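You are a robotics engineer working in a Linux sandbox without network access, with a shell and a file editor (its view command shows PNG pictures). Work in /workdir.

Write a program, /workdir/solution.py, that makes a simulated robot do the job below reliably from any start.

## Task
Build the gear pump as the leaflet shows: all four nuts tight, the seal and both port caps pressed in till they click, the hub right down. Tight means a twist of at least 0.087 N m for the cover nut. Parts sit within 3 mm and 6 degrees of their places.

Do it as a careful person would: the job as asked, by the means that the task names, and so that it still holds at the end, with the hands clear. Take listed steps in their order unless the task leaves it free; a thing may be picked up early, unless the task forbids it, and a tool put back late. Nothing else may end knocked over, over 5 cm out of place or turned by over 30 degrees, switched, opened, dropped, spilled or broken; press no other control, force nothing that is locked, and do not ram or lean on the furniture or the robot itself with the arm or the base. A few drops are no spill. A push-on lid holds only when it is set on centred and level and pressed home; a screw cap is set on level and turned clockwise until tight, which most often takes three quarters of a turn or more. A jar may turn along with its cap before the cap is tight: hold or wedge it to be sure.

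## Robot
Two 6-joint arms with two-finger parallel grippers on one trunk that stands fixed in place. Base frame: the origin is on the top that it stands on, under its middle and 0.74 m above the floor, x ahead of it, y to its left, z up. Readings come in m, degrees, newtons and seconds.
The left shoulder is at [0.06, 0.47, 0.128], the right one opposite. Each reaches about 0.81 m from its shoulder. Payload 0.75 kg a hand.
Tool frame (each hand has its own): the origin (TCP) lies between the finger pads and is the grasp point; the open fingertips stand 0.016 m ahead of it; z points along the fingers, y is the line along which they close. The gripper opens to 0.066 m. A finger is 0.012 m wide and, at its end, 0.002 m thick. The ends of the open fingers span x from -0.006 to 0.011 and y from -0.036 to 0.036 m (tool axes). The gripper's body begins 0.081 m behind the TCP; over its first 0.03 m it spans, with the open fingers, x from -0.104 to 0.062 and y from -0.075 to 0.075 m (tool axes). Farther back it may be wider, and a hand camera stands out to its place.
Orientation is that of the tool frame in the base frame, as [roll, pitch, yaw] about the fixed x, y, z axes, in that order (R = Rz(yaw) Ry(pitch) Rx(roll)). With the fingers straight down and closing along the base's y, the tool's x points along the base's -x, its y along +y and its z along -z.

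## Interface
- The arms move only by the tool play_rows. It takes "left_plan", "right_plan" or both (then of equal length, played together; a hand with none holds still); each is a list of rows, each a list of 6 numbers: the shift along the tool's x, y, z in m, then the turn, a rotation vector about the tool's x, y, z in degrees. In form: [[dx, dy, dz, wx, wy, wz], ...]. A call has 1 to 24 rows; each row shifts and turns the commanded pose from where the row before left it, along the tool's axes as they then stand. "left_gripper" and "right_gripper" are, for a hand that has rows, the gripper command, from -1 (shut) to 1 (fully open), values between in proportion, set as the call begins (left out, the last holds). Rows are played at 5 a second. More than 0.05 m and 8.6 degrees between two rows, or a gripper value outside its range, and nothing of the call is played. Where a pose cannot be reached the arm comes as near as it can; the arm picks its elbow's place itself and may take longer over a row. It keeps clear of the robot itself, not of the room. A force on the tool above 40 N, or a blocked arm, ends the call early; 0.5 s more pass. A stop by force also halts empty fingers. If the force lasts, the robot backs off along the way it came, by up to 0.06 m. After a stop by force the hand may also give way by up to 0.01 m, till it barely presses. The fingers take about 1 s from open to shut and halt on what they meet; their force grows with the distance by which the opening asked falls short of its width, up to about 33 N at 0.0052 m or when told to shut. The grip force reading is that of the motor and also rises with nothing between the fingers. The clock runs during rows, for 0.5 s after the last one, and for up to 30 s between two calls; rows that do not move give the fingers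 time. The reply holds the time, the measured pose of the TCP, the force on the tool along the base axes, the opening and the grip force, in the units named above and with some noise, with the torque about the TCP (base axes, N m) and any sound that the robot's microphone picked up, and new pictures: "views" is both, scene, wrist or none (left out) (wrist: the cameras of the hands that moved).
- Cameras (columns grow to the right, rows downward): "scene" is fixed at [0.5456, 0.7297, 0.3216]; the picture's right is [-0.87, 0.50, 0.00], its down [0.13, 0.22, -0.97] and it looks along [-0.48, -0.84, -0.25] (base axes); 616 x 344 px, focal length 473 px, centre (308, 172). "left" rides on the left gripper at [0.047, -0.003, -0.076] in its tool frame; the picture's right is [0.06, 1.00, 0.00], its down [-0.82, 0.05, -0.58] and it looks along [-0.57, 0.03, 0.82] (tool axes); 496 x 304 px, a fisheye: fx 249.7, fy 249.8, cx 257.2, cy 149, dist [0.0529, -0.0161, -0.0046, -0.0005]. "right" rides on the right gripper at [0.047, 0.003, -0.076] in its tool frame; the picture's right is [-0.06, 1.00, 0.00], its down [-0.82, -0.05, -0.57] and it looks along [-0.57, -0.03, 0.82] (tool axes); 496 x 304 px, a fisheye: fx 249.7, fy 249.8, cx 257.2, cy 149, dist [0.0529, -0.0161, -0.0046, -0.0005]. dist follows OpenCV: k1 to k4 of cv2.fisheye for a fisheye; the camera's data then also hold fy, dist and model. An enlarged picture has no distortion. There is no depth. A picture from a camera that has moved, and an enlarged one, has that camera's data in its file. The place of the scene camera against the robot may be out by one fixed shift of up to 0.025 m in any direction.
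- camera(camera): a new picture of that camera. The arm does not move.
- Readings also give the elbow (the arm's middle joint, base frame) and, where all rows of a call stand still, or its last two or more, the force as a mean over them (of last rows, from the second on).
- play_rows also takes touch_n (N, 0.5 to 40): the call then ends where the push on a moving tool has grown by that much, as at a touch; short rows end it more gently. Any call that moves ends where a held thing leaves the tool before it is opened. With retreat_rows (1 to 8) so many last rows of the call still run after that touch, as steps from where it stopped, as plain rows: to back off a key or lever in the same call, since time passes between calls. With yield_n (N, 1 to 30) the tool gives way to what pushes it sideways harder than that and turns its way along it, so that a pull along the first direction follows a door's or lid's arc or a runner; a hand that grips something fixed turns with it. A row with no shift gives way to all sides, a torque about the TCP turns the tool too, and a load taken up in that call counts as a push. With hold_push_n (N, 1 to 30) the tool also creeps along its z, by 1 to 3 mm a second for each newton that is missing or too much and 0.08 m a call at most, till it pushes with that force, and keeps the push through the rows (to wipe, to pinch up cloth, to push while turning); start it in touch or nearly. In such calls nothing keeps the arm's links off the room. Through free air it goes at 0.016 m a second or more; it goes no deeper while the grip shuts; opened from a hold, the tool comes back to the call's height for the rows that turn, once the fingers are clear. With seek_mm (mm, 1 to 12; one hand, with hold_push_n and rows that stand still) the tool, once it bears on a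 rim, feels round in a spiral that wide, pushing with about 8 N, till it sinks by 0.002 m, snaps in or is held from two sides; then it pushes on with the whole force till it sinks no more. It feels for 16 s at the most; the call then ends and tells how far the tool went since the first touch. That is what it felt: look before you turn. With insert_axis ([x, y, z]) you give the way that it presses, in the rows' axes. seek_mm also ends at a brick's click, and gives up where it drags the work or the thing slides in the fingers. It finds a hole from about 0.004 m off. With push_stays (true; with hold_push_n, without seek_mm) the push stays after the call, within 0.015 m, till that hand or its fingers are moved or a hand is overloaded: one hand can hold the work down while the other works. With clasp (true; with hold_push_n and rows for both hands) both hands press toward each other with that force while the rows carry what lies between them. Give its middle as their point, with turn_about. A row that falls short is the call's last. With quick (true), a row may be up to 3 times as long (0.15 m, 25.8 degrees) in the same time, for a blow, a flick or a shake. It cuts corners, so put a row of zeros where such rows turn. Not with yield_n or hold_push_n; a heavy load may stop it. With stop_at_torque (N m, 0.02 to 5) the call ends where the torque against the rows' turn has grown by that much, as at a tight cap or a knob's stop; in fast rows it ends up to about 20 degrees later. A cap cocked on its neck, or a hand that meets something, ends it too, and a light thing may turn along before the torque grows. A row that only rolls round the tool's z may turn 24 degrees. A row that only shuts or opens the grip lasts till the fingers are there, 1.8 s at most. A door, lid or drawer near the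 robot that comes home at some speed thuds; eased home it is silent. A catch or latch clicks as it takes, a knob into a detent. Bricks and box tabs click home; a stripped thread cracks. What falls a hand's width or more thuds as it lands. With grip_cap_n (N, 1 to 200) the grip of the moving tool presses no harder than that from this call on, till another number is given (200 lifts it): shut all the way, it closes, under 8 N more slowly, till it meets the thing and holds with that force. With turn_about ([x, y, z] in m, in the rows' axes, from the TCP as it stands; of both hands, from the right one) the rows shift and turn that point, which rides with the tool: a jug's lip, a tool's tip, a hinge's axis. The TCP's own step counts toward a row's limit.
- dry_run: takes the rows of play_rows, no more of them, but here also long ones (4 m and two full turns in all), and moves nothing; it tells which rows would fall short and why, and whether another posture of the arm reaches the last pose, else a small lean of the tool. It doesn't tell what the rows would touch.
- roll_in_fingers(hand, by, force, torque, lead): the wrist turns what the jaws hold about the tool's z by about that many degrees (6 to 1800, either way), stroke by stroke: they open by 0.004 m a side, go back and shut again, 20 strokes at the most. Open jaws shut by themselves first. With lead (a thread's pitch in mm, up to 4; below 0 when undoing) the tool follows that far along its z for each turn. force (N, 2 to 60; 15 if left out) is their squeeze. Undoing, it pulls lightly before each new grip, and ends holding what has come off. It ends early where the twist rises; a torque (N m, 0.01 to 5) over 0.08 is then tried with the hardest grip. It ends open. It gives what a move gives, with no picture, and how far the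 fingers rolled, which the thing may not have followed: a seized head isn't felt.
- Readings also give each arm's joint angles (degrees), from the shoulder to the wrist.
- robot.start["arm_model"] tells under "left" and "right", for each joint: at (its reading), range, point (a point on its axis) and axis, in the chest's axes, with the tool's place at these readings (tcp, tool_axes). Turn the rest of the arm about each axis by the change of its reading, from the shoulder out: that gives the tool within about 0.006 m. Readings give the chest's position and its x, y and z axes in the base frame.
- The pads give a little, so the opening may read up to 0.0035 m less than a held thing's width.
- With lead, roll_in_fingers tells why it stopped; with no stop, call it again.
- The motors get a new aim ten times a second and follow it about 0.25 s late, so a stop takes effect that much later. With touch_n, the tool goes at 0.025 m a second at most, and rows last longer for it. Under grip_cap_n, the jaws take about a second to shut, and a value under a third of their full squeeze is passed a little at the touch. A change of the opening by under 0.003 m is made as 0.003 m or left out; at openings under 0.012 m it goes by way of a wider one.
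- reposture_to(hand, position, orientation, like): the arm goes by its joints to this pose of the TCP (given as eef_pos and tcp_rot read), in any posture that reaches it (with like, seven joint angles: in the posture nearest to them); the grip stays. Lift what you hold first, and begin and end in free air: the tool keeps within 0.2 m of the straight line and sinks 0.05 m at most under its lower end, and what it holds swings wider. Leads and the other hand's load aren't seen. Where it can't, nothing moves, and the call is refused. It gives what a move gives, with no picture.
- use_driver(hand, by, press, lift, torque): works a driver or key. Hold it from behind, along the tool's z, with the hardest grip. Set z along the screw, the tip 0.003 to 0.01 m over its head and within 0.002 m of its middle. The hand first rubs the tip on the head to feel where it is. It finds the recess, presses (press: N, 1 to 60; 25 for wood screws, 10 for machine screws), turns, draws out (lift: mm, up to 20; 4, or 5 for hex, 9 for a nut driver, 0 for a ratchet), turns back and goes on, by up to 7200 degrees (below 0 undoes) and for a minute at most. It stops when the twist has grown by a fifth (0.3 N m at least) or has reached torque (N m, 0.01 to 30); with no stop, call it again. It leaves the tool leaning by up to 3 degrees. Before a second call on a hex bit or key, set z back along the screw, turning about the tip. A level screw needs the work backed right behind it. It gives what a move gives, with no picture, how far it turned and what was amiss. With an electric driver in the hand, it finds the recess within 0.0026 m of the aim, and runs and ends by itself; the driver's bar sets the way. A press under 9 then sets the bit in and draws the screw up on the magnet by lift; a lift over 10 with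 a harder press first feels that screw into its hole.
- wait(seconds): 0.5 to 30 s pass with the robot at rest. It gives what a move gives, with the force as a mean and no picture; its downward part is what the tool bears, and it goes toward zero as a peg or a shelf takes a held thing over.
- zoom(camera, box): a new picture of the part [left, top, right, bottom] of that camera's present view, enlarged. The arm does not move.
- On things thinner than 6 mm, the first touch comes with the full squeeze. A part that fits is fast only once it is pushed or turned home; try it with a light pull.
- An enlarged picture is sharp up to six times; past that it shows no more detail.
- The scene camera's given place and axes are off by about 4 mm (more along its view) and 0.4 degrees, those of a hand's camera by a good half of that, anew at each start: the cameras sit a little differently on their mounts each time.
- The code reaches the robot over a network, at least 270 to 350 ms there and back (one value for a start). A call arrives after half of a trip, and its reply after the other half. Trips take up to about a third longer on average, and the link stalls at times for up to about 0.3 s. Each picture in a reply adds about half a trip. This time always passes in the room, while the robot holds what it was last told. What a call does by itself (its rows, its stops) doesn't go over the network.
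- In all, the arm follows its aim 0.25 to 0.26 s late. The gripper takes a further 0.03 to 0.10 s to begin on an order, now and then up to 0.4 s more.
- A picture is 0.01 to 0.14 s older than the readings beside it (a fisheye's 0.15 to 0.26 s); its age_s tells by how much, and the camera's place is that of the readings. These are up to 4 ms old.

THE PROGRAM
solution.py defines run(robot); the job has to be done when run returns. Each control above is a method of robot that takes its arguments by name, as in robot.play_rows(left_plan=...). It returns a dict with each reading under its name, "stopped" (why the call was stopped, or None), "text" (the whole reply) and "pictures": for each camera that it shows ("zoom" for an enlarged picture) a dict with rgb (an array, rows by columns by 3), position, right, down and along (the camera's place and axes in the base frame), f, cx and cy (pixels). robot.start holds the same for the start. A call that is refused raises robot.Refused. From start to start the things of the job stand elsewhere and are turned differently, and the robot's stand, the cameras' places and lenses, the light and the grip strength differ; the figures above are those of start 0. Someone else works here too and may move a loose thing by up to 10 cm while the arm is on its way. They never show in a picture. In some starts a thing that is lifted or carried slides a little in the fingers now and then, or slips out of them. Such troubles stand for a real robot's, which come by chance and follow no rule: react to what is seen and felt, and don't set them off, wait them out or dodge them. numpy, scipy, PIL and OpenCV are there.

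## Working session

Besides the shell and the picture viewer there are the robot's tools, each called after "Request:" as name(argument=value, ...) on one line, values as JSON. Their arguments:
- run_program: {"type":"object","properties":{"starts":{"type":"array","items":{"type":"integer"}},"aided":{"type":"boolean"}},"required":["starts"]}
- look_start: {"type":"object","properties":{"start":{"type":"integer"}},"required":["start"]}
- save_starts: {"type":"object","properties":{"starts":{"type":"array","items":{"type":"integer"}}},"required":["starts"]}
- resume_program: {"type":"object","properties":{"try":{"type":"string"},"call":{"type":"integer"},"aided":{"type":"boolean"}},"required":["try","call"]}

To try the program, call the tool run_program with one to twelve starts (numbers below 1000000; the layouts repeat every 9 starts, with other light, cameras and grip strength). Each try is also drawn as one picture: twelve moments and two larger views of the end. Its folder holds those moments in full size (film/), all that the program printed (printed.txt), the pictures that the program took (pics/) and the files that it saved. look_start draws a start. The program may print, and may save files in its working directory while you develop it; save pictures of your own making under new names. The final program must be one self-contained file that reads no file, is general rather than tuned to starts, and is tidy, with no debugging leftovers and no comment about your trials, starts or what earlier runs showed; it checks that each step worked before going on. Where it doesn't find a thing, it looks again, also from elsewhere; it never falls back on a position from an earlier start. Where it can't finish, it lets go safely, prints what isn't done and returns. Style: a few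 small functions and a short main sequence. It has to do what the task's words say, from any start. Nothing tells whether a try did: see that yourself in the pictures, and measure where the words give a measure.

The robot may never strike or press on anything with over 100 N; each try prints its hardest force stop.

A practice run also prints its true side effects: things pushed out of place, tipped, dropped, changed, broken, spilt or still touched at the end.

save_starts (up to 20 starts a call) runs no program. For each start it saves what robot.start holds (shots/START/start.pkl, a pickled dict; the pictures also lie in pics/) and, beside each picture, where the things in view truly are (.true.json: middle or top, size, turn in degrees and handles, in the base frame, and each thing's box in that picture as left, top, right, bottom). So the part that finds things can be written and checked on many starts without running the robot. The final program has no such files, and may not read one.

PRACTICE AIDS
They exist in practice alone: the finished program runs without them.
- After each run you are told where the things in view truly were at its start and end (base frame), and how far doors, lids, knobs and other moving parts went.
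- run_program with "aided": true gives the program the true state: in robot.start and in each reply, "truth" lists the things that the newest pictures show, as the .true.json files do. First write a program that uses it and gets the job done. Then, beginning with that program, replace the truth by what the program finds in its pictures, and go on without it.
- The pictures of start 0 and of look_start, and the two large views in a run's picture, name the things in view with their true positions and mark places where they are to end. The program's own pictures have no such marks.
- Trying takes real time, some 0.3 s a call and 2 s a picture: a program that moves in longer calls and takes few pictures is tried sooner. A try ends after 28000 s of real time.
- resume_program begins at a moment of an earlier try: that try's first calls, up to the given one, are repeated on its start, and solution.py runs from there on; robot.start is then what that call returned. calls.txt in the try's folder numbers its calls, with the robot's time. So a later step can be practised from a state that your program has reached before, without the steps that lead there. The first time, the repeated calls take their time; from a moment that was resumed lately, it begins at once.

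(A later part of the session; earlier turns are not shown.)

```bash
cd /workdir; python3 dev/sum.py 041; python3 dev/sum.py 034; ls runs/041_start622; tail -40 runs/041_start622/trace.txt | cut -c1-220
```

```text
== 041_start208 10:hop14.48; 11:hop14.99; 13:hop12.64; 18:slid[-1.3 0 2]
   nuts 2390/0.23 2340/0.28 2185/0.22 2190/0.17
== 041_start301 4:slid[-1.6 -0.1 0.3]; 8:hop15.3; 14:nopick nopick nopick
   nuts 2165/0.15 2170/0.25 2175/0.24 2170/0.19
== 041_start306 0:hop12.58 hop12.21 hop12.23 hop12.14 slid[1.6 0 0.6]; 1:hop12.49 hop11.81 hop12.68 slid[1.6 0 0.7]; 8:hop14.32; 9:slid[-0.3 0 1.6]; 11:hop13.09; 12:hop12.7; 13:hop13.09 slid[0.5 0 1.6]; 15:hop13.89
   nuts 2165/0.21 2170/0.22 2160/0.28 2165/0.27
== 041_start408 1:hop12.25; 2:hop60.8; 7:slid[0.7 0 4.8] spots5; 8:hop14.41; 9:hop18.34 hop15.62 slid[-0.3 0.1 2.7] hop15.37 hop15.72 hop16.88 hop16.85 hop17.0 hop15.81 hop16.92 hop15.48 hop16.93; 11:hop14.68; 12:hop12.87; 15:hop12.38
   nuts 2165/0.27 2160/0.28 2160/0.28 2170/0.19
== 041_start409 1:hop11.51; 4:hop24.39 slid[0.7 -0.2 4]; 5:slid[2.1 0 7] hop19.93 slid[2 0 6.9]
   nuts 2165/0.23 2155/0.26 2170/0.28 2160/0.25
== 041_start506 1:hop12.31; 2:slid[0 -0.1 5.7]; 5:hop19.03 slid[1.8 -0.1 0.2] hop19.3 slid[2.6 -0.1 0.2] hop19.34 slid[2.8 -0.1 0.1]; 7:T:the left arm had to stop: the front cover slipped out; trying again spots5; 9:hop13.91; 11:hop13.4
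   nuts 2365/0.27 2360/0.28 2185/0.23 2180/0.19
== 041_start508 9:slid[-0.6 0.1 1.6]; 12:hop12.91; 13:hop12.33; 15:hop13.49 hop13.71 hop13.49 hop13.68 hop12.96 hop13.69 hop13.06 hop13.66 hop13.03 hop12.78 hop12.48; 19:hop14.13
   nuts 2165/0.29 2160/0.28 2170/0.24 2170/0.27
== 041_start613 14:hop12.94
   nuts 2155/0.27 2155/0.28 2160/0.28 2165/0.3
== 041_start619 2:T:the right arm had to stop: the wear plate slipped out; trying again nogrip T:the right arm had to stop: stopped in row 20 (right hand): the forc nopick nopick nopick T:no wear plate could be found and taken; trying again nopick T:no wear plate could be found and taken; trying again T:no wear plate could be found and taken; trying again T:Stopped: the wear plate could not be fitted. Not fitted: wear plate spots35
   nuts
== 041_start621 8:hop14.41; 10:hop14.1; 12:hop12.37; 13:hop12.49; 15:hop11.54; 18:slid[-1.3 -0.1 2.1]; 19:hop14.66
   nuts 2360/0.32 2155/0.26 2180/0.26 2175/0.22
== 041_start622 5:T:the right arm had to stop: the idler gear slipped out; trying again nopick nopick nopick nopick T:no idler gear could be found and taken; trying again nopick T:no idler gear could be found and taken; trying again nopick nopick nopick T:no idler gear could be found and taken; trying again T:no idler gear could be found and taken; trying again T:Stopped: the idler gear could not be fitted. Not fitted: idler gear spots178
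   nuts
== 041_start625 4:slid[1.5 0 5.7] hop25.26 slid[10 0.1 2.6] hop26.92 hop25.06 slid[0.8 0.1 2.4] hop24.45 hop25.37 slid[0.5 0 -1.6] hop26.78 slid[0.3 0.1 -1.6] hop26.63 hop24.4 slid[0.7 -0.4 8.2] hop17.76 slid[1.3 -0.1 1.8] hop24.06 slid[8.5 -0.2 2.1] hop5.83 hop24.49 slid[6.1 -0.1 0] hop13.37 slid[2 0.2 -1.1] hop24.73 slid[9.7 -0.1 0] hop17.51 T:the drive gear does not go in; trying again hop9.93 slid[1.3 -0.2 5.2] hop4.82 slid[-2.6 -0.3 5.5] hop4.69 slid[-3.2 0 5.9] hop4.22 slid[-2.2 0 2] hop27.16 slid[-3.5 -0.3 5.6] hop4.24 hop28.46 slid[-1.8 -0.1 3.4] hop8.61 slid[-0.9 -0.6 2.4] hop28.29 slid[1.1 -0.1 7.3]; 9:hop14.3; 10:hop16.35; 13:hop11.89; 19:hop15.87
   nuts 2395/0.24 2250/0.28 2180/0.19 2180/0.23
== 034_start400 3:nopick; 11:hop14.16; 13:hop13.14; 15:hop12.87; 19:hop12.26 slid[0.6 -0.1 -2.3]
   nuts 2385/0.31 2165/0.18 2165/0.26 2175/0.18
== 034_start401 9:hop14.98; 10:hop13.46; 18:slid[-0.9 0 1.6]; 19:hop16.22
   nuts 2395/0.32 2300/0.35 2175/0.27 2190/0.25
== 034_start402 3:hop56.55; 11:hop13.52; 13:hop12.56; 18:slid[-1.3 0 1.8]
   nuts 2165/0.21 2165/0.23 2170/0.19 2160/0.26
== 034_start403 1:hop12.55; 3:hop56.91; 4:slid[0.3 0 1.7]; 9:slid[0.6 0 2.3]; 10:hop14.65; 13:slid[-0.2 0.1 1.8]; 15:lean0/1.2
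   nuts 2380/0.27 2160/0.22 2175/0.25 2175/0.21
== 034_start404 11:T:the left arm had to stop: the washer slipped out; trying again; 13:hop12.5
   nuts 2155/0.27 2160/0.27 2165/0.28 2160/0.3
== 034_start405 5:hop19.81; 10:hop13.72; 12:hop12.85; 13:hop12.38; 15:hop12.52
   nuts 2165/0.21 2160/0.21 2165/0.21 2160/0.27
== 034_start406 0:hop12.86; 1:hop12.96; 7:lean14/9.0
   nuts 2385/0.27 2150/0.3 2175/0.22 2180/0.25
== 034_start407 10:hop14.6
   nuts 2390/0.22 2330/0.27 2185/0.22 2180/0.2
== 034_start408 0:T:the right arm had to stop: the dowel slipped out; trying again; 7:lean14/9.0 slid[1.6 0.1 0.7] spots5; 8:hop14.0; 11:slid[-0.4 0 2.1]; 14:lean-28/9.0 lean-28/1.0; 19:slid[0.2 -0.1 5.5]
   nuts 2150/0.27 2155/0.28 2160/0.29 2160/0.3
== 034_start409 5:T:the right arm had to stop: the idler gear slipped out; trying again lean-8/9.0 nopick lean-8/2.14 nopick T:the right arm had to stop: stopped in row 4 (right hand): the held  lean-20/2.17 nopick lean-8/2.17 nopick lean-8/-3.16 nopick lean-20/0.65 nopick lean-8/0.61 nopick lean-8/2.45 nopick spots7; 10:hop14.33; 14:hop11.69
   nuts 2395/0.2 2350/0.27 2180/0.24 2180/0.23
== 034_start410 13:nopick nopick nopick
   nuts 2165/0.27 2165/0.22 2170/0.22 2160/0.32
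== 034_start411 0:hop11.77; 3:hop56.52; 13:hop13.05
   nuts 2160/0.26 2170/0.22 2165/0.3 2165/0.32
calls.txt
film
film.png
log.pkl
pics
printed.txt
solution.py
trace.txt
    search@452 IDLER [ 342.2 -356.9    0.6   27.5] d [-2.2  2.4  0.   0.   0.   8.5] sup 0.13
    search@452 IDLER [ 341.5 -357.3    4.6   28.2] d [-2.3  2.3  0.   0.   0.   9.2] sup 0.15
    search@452 IDLER [ 339.6 -358.3   16.6   28.7] d [-2.2  2.3 -0.  -0.  -0.   9.7] sup 0.16
    search@452 IDLER [ 343.8 -337.3    0.6    5.5] d [ -3.6  -4.3  -0.   -0.   -0.  -13.5] sup 0.12
    search@452 IDLER [ 344.4 -330.5    4.6   17.4] d [ 0.1  2.5  0.  -0.  -0.  -1.6] sup 0.12
    search@452 IDLER [ 339.7 -336.5   16.6   28.1] d [-3.7 -0.4 -0.   0.  -0.   9.1] sup 0.13
    search@452 IDLER [ 344.4 -330.5    4.6   17.4] d [ 0.1  2.4  0.  -0.  -0.  -1.6] sup 0.12
    search@452 IDLER [ 343.8 -337.3    0.6    5.7] d [ -3.6  -4.3  -0.   -0.   -0.  -13.3] sup 0.12
    search@452 IDLER [ 339.7 -336.5   16.6   28.2] d [-3.6 -0.4 -0.   0.  -0.   9.2] sup 0.13
    search@452 IDLER [ 341.4 -383.    16.6   18.2] d [-1.7 -1.9  0.  -0.  -0.  -0.8] sup 0.14
    search@452 IDLER [ 341.7 -377.8    4.6   26. ] d [-1.6  3.6 -0.   0.  -0.   7. ] sup 0.13
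    search@452 IDLER [ 342.1 -383.4    0.6   26.7] d [-3.7 -1.6  0.   0.   0.   7.7] sup 0.13
    search@452 IDLER [ 339.5 -352.4   16.6   -0.4] d [ -4.   -4.1  -0.    0.   -0.  -15.4] sup 0.13
    search@452 IDLER [ 341.7 -351.1    4.6    0.2] d [ -4.   -4.4   0.    0.   -0.  -14.8] sup 0.13
    search@452 IDLER [ 342.6 -349.8    0.6    1.2] d [ -3.5  -3.7   0.    0.    0.  -13.8] sup 0.13
    search@452 IDLER [ 341.6 -383.5    4.6    2.6] d [ -3.6  -2.7  -0.   -0.    0.  -12.4] sup 0.15
    search@452 IDLER [ 342.3 -379.2    0.6    2.5] d [ -2.5   1.5  -0.   -0.   -0.  -12.5] sup 0.16
    search@452 IDLER [ 342.3 -380.4   16.6   14.2] d [-0.2 -0.5  0.   0.   0.  -0.8] sup 0.14
    search@452 IDLER [ 341.4 -349.2    4.6   -0.1] d [ -3.9  -3.   -0.    0.   -0.  -15.1] sup 0.13
    search@452 IDLER [ 342.1 -348.4    0.6   -0. ] d [ -3.9  -2.8  -0.    0.   -0.  -15. ] sup 0.13
    search@452 IDLER [ 342.1 -347.3   16.6   10.2] d [-0.4 -0.3  0.  -0.  -0.  -4.8] sup 0.12
    search@452 IDLER [ 342.6 -348.6    0.6    2.4] d [ -3.5  -3.2  -0.   -0.   -0.  -12.6] sup 0.14
    search@452 IDLER [ 341.5 -348.9    4.6   -0.1] d [ -3.9  -2.9  -0.    0.   -0.  -15.1] sup 0.12
    search@452 IDLER [ 339.5 -350.1   16.6   -0.6] d [ -3.6  -2.5  -0.   -0.   -0.  -15.6] sup 0.12
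    search@452 IDLER [ 342.1 -383.4    0.6   26.8] d [-3.8 -1.6  0.   0.   0.   7.8] sup 0.13
    search@452 IDLER [ 341.7 -377.8    4.6   25.8] d [-1.7  3.5 -0.   0.  -0.   6.8] sup 0.14
    search@452 IDLER [ 341.4 -383.    16.6   18.1] d [-1.7 -2.   0.  -0.  -0.  -0.9] sup 0.14
  SPOT IDLER [ 350 -400] [] cpu 2.68
  SPOT FALLEN_IDLER [ 350 -400] [] cpu 0.97
TROUBLE no idler gear could be found and taken; trying again
  453 t1258.9 r mv [ 300. -330.  230.] err [ 2.   0.3 -1.2] [-0.   0.1 -0. ] F [-3.5, -0.4, -1.7] w 65.7 
  454 t1264.6 r mv [124.8  17.2 115. ] err [ 0.7 -0.8 -3.4] [-0.5  0.3 -0. ] F [-0.8, -5.3, -0.7] w 65.7 
  455 look f965
    search@455 IDLER [124.   26.4  19.9  26.4] d [-1.  -0.6 -9.9  0.  -0.  12.4] sup 0.05
  456 t1269.0 r mv [131.9  20.1 115. ] err [-0.1  0.9 -1.7] [-0.   0.2 -0.1] F [-0.3, 1.3, 1.8] w 65.7 
  457 look f965
    search@457 IDLER [124.5  27.1  31.4   7.3] d [-0.3  0.   1.6 -0.   0.  -6.6] sup 0.07
CHECK idler gear least 0 None
TROUBLE Stopped: the idler gear could not be fitted. Not fitted: idler gear, wear plate, front cover, washer, washer, washer, washer, nut, nut, nut, nut, red cap, blue cap, seal, hub
  459 t1276.5 r mv [ 300. -430.  200.] err [-4.6  2.  -1.1] [-0.   0.3 -0.4] F [-0.9, 0.0, -2.8] w 65.7 
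```

View /workdir/runs/041_start622/film.png

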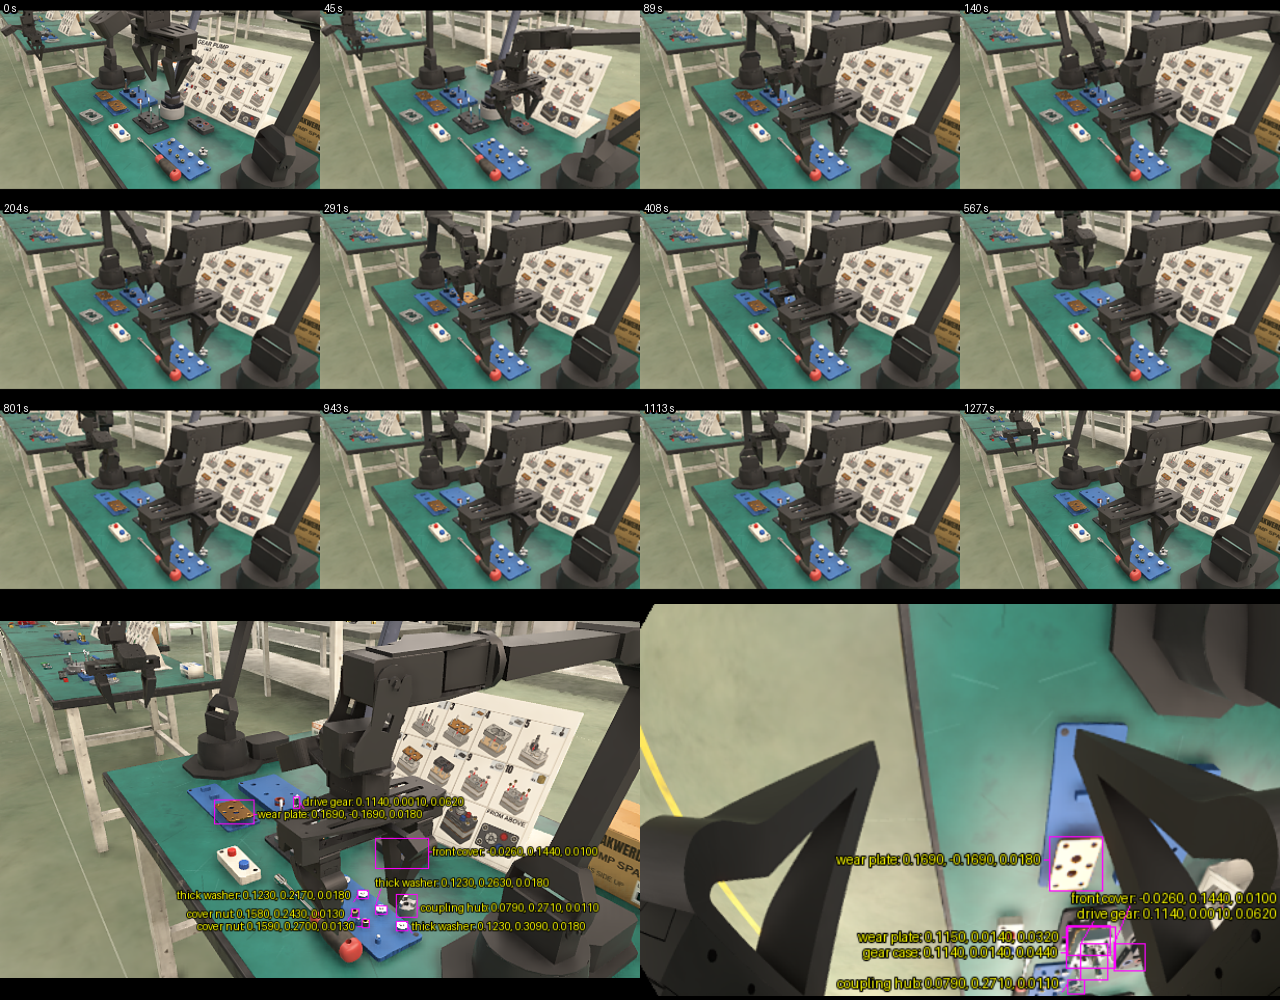

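```bash
cd /workdir; grep -v "search@" runs/041_start622/trace.txt | awk '/^  2(1[0-9]|2[0-9]|3[0-9]|4[0-9]) /{f=1} f' | head -90 | cut -c1-200; tail -15 runs/041_start622/printed.txt | cut -c1-600; ls runs/041_start622/pics | sed -n 30,70p | tr '\n' ' '
```

```text
  211 reach True 7 [  77. -209.   41.] q [ 86.  -8. 135.   2.  55. -19.]
  GRIP idler gear (285, 0, 0) clear 9.0 cpu 0.06
  212 t490.6 r mv [  76.9 -208.6   75.6] err [0.  1.  1.2] [0.2 0.1 0.1] F [0.6, 0.4, 2.4] w 65.7 
  213 look f749
  214 reach True 7 [  76. -207.   41.] q [ 87.  -8. 134.   2.  55. -19.]
  GRIP idler gear (285, 0, 0) clear 9.0 cpu 0.13
  215 t493.1 r mv [  75.9 -206.8   67.5] err [-1.5  0.1  1.4] [-0.1  0.   0.1] F [0.7, 0.5, 2.0] w 23.9 
  217 t498.6 r ARR [  75.9 -206.9   53.5] err [0.3 0.1 0.3] [ 0.1  0.  -0.3] F [1.7, 0.5, 2.4] w 23.9 
  218 look f877
  219 t501.0 r mv [  75.9 -207.    47.9] err [-0.3  0.5  0.2] [ 0.2  0.1 -0.2] F [0.9, 0.6, 2.6] w 23.9 
  220 t503.1 r mv [  75.9 -207.    40.4] err [-0.6  0.6  0.7] [ 0.2  0.1 -0.2] F [0.9, 0.9, 2.8] w 23.9 
  221 grip 0.0 -> w 10.9 f 33.1 [  75.1 -207.    40.4]
  222 t507.3 r mv [  75.9 -207.    65.4] err [-1.1 -2.1 -2.2] [-0.1  0.1 -0.1] F [0.2, 1.5, -4.0] w 10.9 
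  PICK idler gear True
  223 reach True 8 [125.  30.  56.] q [83. 33. 72.  2. 77. -7.]
   # 224 play_rows heard: thud | stopped in row 20 (right hand): the held thing left the tool; the commanded pose is now the measured one
TROUBLE the right arm had to stop: the idler gear slipped out; trying again
  226 grip 18.0 -> w 18.0 f 0.0 [124.1 -23.6 154.8]
  227 t518.1 r mv [124.2 -22.5 164.9] err [-0.4  0.6 -1.3] [0.1 0.1 0. ] F [-0.1, -2.1, -2.5] w 18.0 
  228 t520.5 r mv [124.8  17.2 115. ] err [-0.7 -0.4 -1.2] [-0.2  0.2  0.1] F [0.6, -0.9, 1.2] w 65.7 
  229 look f969
  230 t524.9 r mv [131.9  20.1 115. ] err [-1.  -0.5 -1.9] [-0.1  0.1 -0.2] F [-0.3, 1.4, 1.6] w 65.7 
  231 look f968
CHECK idler gear least 0 None
  233 t529.9 r mv [140.  -76.8 220. ] err [ 0.5  0.8 -0.8] [0.1 0.1 0.2] F [2.0, 6.9, 1.5] w 65.7 
  234 look f881
  SPOT IDLER [124. -27.] [] cpu 2.12
  SPOT FALLEN_IDLER [124. -27.] [] cpu 0.87
  235 t535.0 r mv [140. -90. 220.] err [-0.5  0.1 -1.2] [-0.2  0.2  0.1] F [0.4, 7.2, 3.7] w 65.7 
  236 look f884
  SPOT IDLER [110 -40] [] cpu 1.96
  SPOT FALLEN_IDLER [110 -40] [] cpu 0.83
  237 t540.8 r mv [230. -90. 220.] err [-0.5 -0.4 -1.7] [-0.2  0.1 -0.1] F [-2.7, -6.1, -3.8] w 65.7 
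  238 look f884
  SPOT IDLER [230 -40] [] cpu 2.24
  SPOT FALLEN_IDLER [230 -40] [] cpu 0.87
  239 t546.8 r mv [140. -30. 220.] err [-0.1 -1.4 -0.9] [ 0.  -0.1 -0.1] F [-0.4, -7.0, -3.7] w 65.7 
  240 look f984
  SPOT IDLER [110  80] [] cpu 2.3
  SPOT FALLEN_IDLER [110  80] [] cpu 0.83
  241 t554.0 r mv [ 140. -210.  220.] err [-0.8 -0.8  0.3] [ 0.5 -0.1  0.2] F [0.8, 4.3, 1.9] w 65.7 
  242 look f886
  SPOT IDLER [ 110 -160] [] cpu 2.38
  SPOT FALLEN_IDLER [ 110 -160] [] cpu 0.86
  243 t560.6 r mv [140. -90. 220.] err [ 2.2 -0.2 -1.1] [-0.2  0.3  0.1] F [0.0, -5.1, -2.8] w 65.7 
  244 look f873
  SPOT IDLER [-10 -40] [] cpu 2.04
  SPOT FALLEN_IDLER [-10 -40] [] cpu 0.85
  245 t566.7 r mv [230. -30. 220.] err [-2.6  0.1 -2.4] [-0.1  0.4 -0.2] F [-2.9, -5.9, -2.8] w 65.7 
  246 look f982
  SPOT IDLER [230  80] [] cpu 2.0
  SPOT FALLEN_IDLER [230  80] [] cpu 0.83
  247 t573.7 r mv [ 230. -210.  220.] err [2.5 0.1 0.7] [-0.   0.3  0.2] F [3.4, 5.2, 1.9] w 65.7 
  248 look f888
  SPOT IDLER [ 230 -160] [] cpu 2.42
  SPOT FALLEN_IDLER [ 230 -160] [] cpu 0.87
  249 t580.9 r mv [140. -30. 220.] err [ 0.6 -0.6 -2.1] [-0.2  0.1  0. ] F [-0.2, -7.7, -3.4] w 65.7 
  250 look f978
  SPOT IDLER [-10  80] [] cpu 2.13
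  SPOT FALLEN_IDLER [-10  80] [] cpu 0.93
  251 t588.1 r mv [ 140. -210.  220.] err [-0.2  2.2 -1.5] [ 0.3  0.  -0.1] F [0.1, 4.4, 1.5] w 65.7 
  252 look f860
  SPOT IDLER [ -10 -160] [] cpu 2.22
  SPOT FALLEN_IDLER [ -10 -160] [] cpu 0.83
  253 t595.3 r mv [300. -90. 220.] err [ 0.2  0.9 -1.9] [-0.1  0.1  0. ] F [-2.8, -3.2, -2.5] w 65.7 
  254 look f888
  SPOT IDLER [350 -40] [] cpu 2.39
  SPOT FALLEN_IDLER [350 -40] [] cpu 0.81
  255 t601.3 r mv [300. -30. 220.] err [-2.1  1.  -0.8] [ 0.1 -0.  -0.1] F [-4.7, -9.5, -5.1] w 65.7 
  256 look f990
  SPOT IDLER [350  80] [] cpu 2.32
  SPOT FALLEN_IDLER [350  80] [] cpu 0.82
  257 t610.2 r mv [ 140. -330.  220.] err [ 1.   0.6 -0.3] [ 0.5 -0.2  0.2] F [0.2, 3.1, 2.8] w 65.7 
  258 look f882
  SPOT IDLER [ 110 -280] [[204.0, -226.0, 5.0]] cpu 2.11
  259 reach True 7 [ 204. -223.   41.] q [ 60.  -4. 130.   2.  55. -30.]
  GRIP idler gear (255, 0, 0) clear 9.0 cpu 0.06
  260 t616.8 r mv [ 204.3 -223.2   75.6] err [0.7 1.1 0.1] [-0.   0.1 -0.3] F [-0.2, 0.0, 2.1] w 65.7 
  261 look f749
  PICK idler gear False
  SPOT FALLEN_IDLER [ 110 -280] [] cpu 0.88
  262 t622.1 r mv [ 140. -330.  220.] err [-2.9 -0.9 -4.1] [-0.4  0.2  0.4] F [1.7, -0.8, -2.5] w 65.7 
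  263 look f880
  SPOT IDLER [ 110 -280] [[205.0, -224.0, 1.0]] cpu 2.14
  264 reach True 7 [ 205. -221.   37.] q [ 60.  -3. 130.   2.  55. -30.]
  GRIP idler gear (255, 0, 0) clear 9.0 cpu 0.06
  265 t628.9 r mv [ 205.  -221.1   71.6] err [1.7 0.2 0.7] [-0.2  0.  -0.4] F [0.2, 0.8, 2.6] w 65.7 
  266 look f749
  PICK idler gear False
  SPOT FALLEN_IDLER [ 110 -280] [] cpu 0.84
[225] the right arm had to stop: the idler gear slipped out; trying again
[290] no idler gear could be found and taken; trying again
[343] no idler gear could be found and taken; trying again
[404] no idler gear could be found and taken; trying again
[452] no idler gear could be found and taken; trying again
[457] Stopped: the idler gear could not be fitted. Not fitted: idler gear, wear plate, front cover, washer, washer, washer, washer, nut, nut, nut, nut, red cap, blue cap, seal, hub
calls 459 clock 1276.5 real 2152
041_zoom.png 045_zoom.json 045_zoom.png 048_zoom.json 048_zoom.png 050_zoom.json 050_zoom.png 055_zoom.json 055_zoom.png 060_zoom.json 060_zoom.png 067_zoom.json 067_zoom.png 073_zoom.json 073_zoom.png 084_zoom.json 084_zoom.png 096_zoom.json 096_zoom.png 101_zoom.json 101_zoom.png 108_zoom.json 108_zoom.png 119_zoom.json 119_zoom.png 135_zoom.json 135_zoom.png 139_zoom.json 139_zoom.png 142_zoom.json 142_zoom.png 149_zoom.json 149_zoom.png 157_zoom.json 157_zoom.png 170_zoom.json 170_zoom.png 174_zoom.json 174_zoom.png 176_zoom.json 176_zoom.png 
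```

```bash
cd /workdir; grep -v "search@" runs/041_start619/trace.txt | grep -n "slipped" ; grep -v "search@" runs/041_start619/trace.txt | awk '/slipped out/{f=1} f' | head -40 | cut -c1-220; cat dev/a3.py
```

```text
227:TROUBLE the right arm had to stop: the wear plate slipped out; trying again
TROUBLE the right arm had to stop: the wear plate slipped out; trying again
  124 grip 18.0 -> w 18.0 f 0.2 [ 157.8 -291.5   38.3]
  125 t289.1 r mv [ 158.6 -291.8  114.9] err [-1.  -0.4 -0.6] [0.2 0.  0.2] F [0.0, -1.6, -3.6] w 18.0 
  126 t294.0 r mv [110.5   6.1 115. ] err [-1.3 -0.7 -2. ] [-0.6  0.2 -0.1] F [-1.6, -5.5, -1.0] w 65.5 
  127 look f619
  128 t298.3 r mv [117.6   9.1 115. ] err [ 0.7 -0.1 -0.4] [-0.1 -0.1 -0.4] F [0.3, 0.1, 2.0] w 65.5 
  129 look f624
CHECK wear plate least 0 None
  131 t305.0 r mv [ 158.5 -330.   220. ] err [ 1.4 -0.5  3.3] [ 0.4 -0.  -0.5] F [0.5, 3.2, 2.4] w 65.5 
  132 look f398
  SPOT PLATE [ 158. -295.] [[155.0, -294.0, 15.0], [167.0, -168.0, 17.0], [167.0, -165.0, 12.0]] cpu 3.29
  133 reach True 7 [ 156. -291.   13.] q [ 83. -16. 153. -31.  44.  14.]
  GRIP wear plate (270, 0, 0) clear 9.0 cpu 0.03
  134 t314.2 r mv [ 145.3 -291.3   42.1] err [-0.8  2.9  1.9] [0.5 0.  0.2] F [-0.8, 1.0, 2.3] w 65.5 
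  135 look f432
  136 reach False 7 [ 157. -294.   13.] q [ 78. -28. 163. -34.  30.  11.]
  137 reach False 7 [ 157. -294.   14.] q [ 68. -36. 171. -28.  15.  -4.]
  138 reach False 3 [ 157. -294.   13.] q [ 78. -28. 163. -34.  30.  11.]
  139 reach False 3 [ 157. -294.   14.] q [ 68. -36. 171. -28.  15.  -4.]
  140 reach False 7 [ 158. -316.   13.] q [ 75. -34. 166. -31.  31.   5.]
  140 reach False 7 [ 158. -300.   12.] q [  77.  -29.  164.  -34.   30. -170.]
  140 reach False 7 [ 158. -316.   14.] q [ 61. -44. 174. -10.  18. -28.]
  140 reach False 7 [ 158. -300.   11.] q [ 66. -37. 172. -24.  14. 171.]
  141 reach False 3 [ 158. -316.   13.] q [ 75. -34. 166. -31.  31.   5.]
  141 reach False 3 [ 158. -300.   12.] q [  77.  -29.  164.  -34.   30. -170.]
  141 reach False 3 [ 158. -316.   14.] q [ 61. -44. 174. -10.  18. -28.]
  141 reach False 3 [ 158. -300.   11.] q [ 66. -37. 172. -24.  14. 171.]
  141 reach False 7 [ 158. -322.   12.] q [  74.  -35.  167.  -30.   31. -177.]
  141 reach False 7 [ 157. -278.   11.] q [  72.  -29.  169.  -42.   12. -167.]
  141 reach False 7 [ 159. -322.   12.] q [ 57. -45. 174.  -4.  18. 144.]
  141 reach False 3 [ 158. -322.   12.] q [  74.  -35.  167.  -30.   31. -177.]
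  141 reach False 3 [ 157. -278.   11.] q [  72.  -29.  169.  -42.   12. -167.]
  141 reach False 3 [ 159. -322.   12.] q [ 57. -45. 174.  -4.  18. 144.]
  GRIP wear plate None clear None cpu 0.35
  142 reach True 7 [ 156. -307.   15.] q [ 60. -17. 150.  -2.  47. -31.]
  GRIP hole (270, 0, 0) clear 9.0 cpu 0.04
  144 t324.6 r mv [ 155.5 -307.    39.8] err [1.3 1.2 1.7] [ 0.4 -0.2 -0.1] F [-0.8, 2.0, 2.3] w 0.0 
  146 t329.7 r ARR [ 155.5 -307.    26.8] err [ 0.7  0.3 -0.2] [ 0.1 -0.2 -0.1] F [1.8, 0.6, 2.2] w 0.0 
   # 147 play_rows stops so far: 1, the hardest at 42 N | stopped in row 20 (right hand): the force on the tool passed its limit at 42 N (the readings are from after the stop); the commanded pose is now the measured one
   # 148 reposture_to stops so far: 1, the hardest at 42 N
from lib import *
L=load(sys.argv[1]);sheet(L,[int(a) for a in sys.argv[3:]],4,int(sys.argv[2]))
```

```bash
cd /workdir/dev; python3 a3.py 041_start622 400 229 231 234 236 240 244 250 242; cp /tmp/a.png /tmp/a622.png; python3 a3.py 041_start619 496 132 135; cp /tmp/a.png /tmp/a619.png; ls ../runs/041_start622/film
```

```text
00_0s.png
01_45s.png
02_89s.png
03_140s.png
04_204s.png
05_291s.png
06_408s.png
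07_567s.png
08_801s.png
09_943s.png
10_1113s.png
11_1277s.png
```

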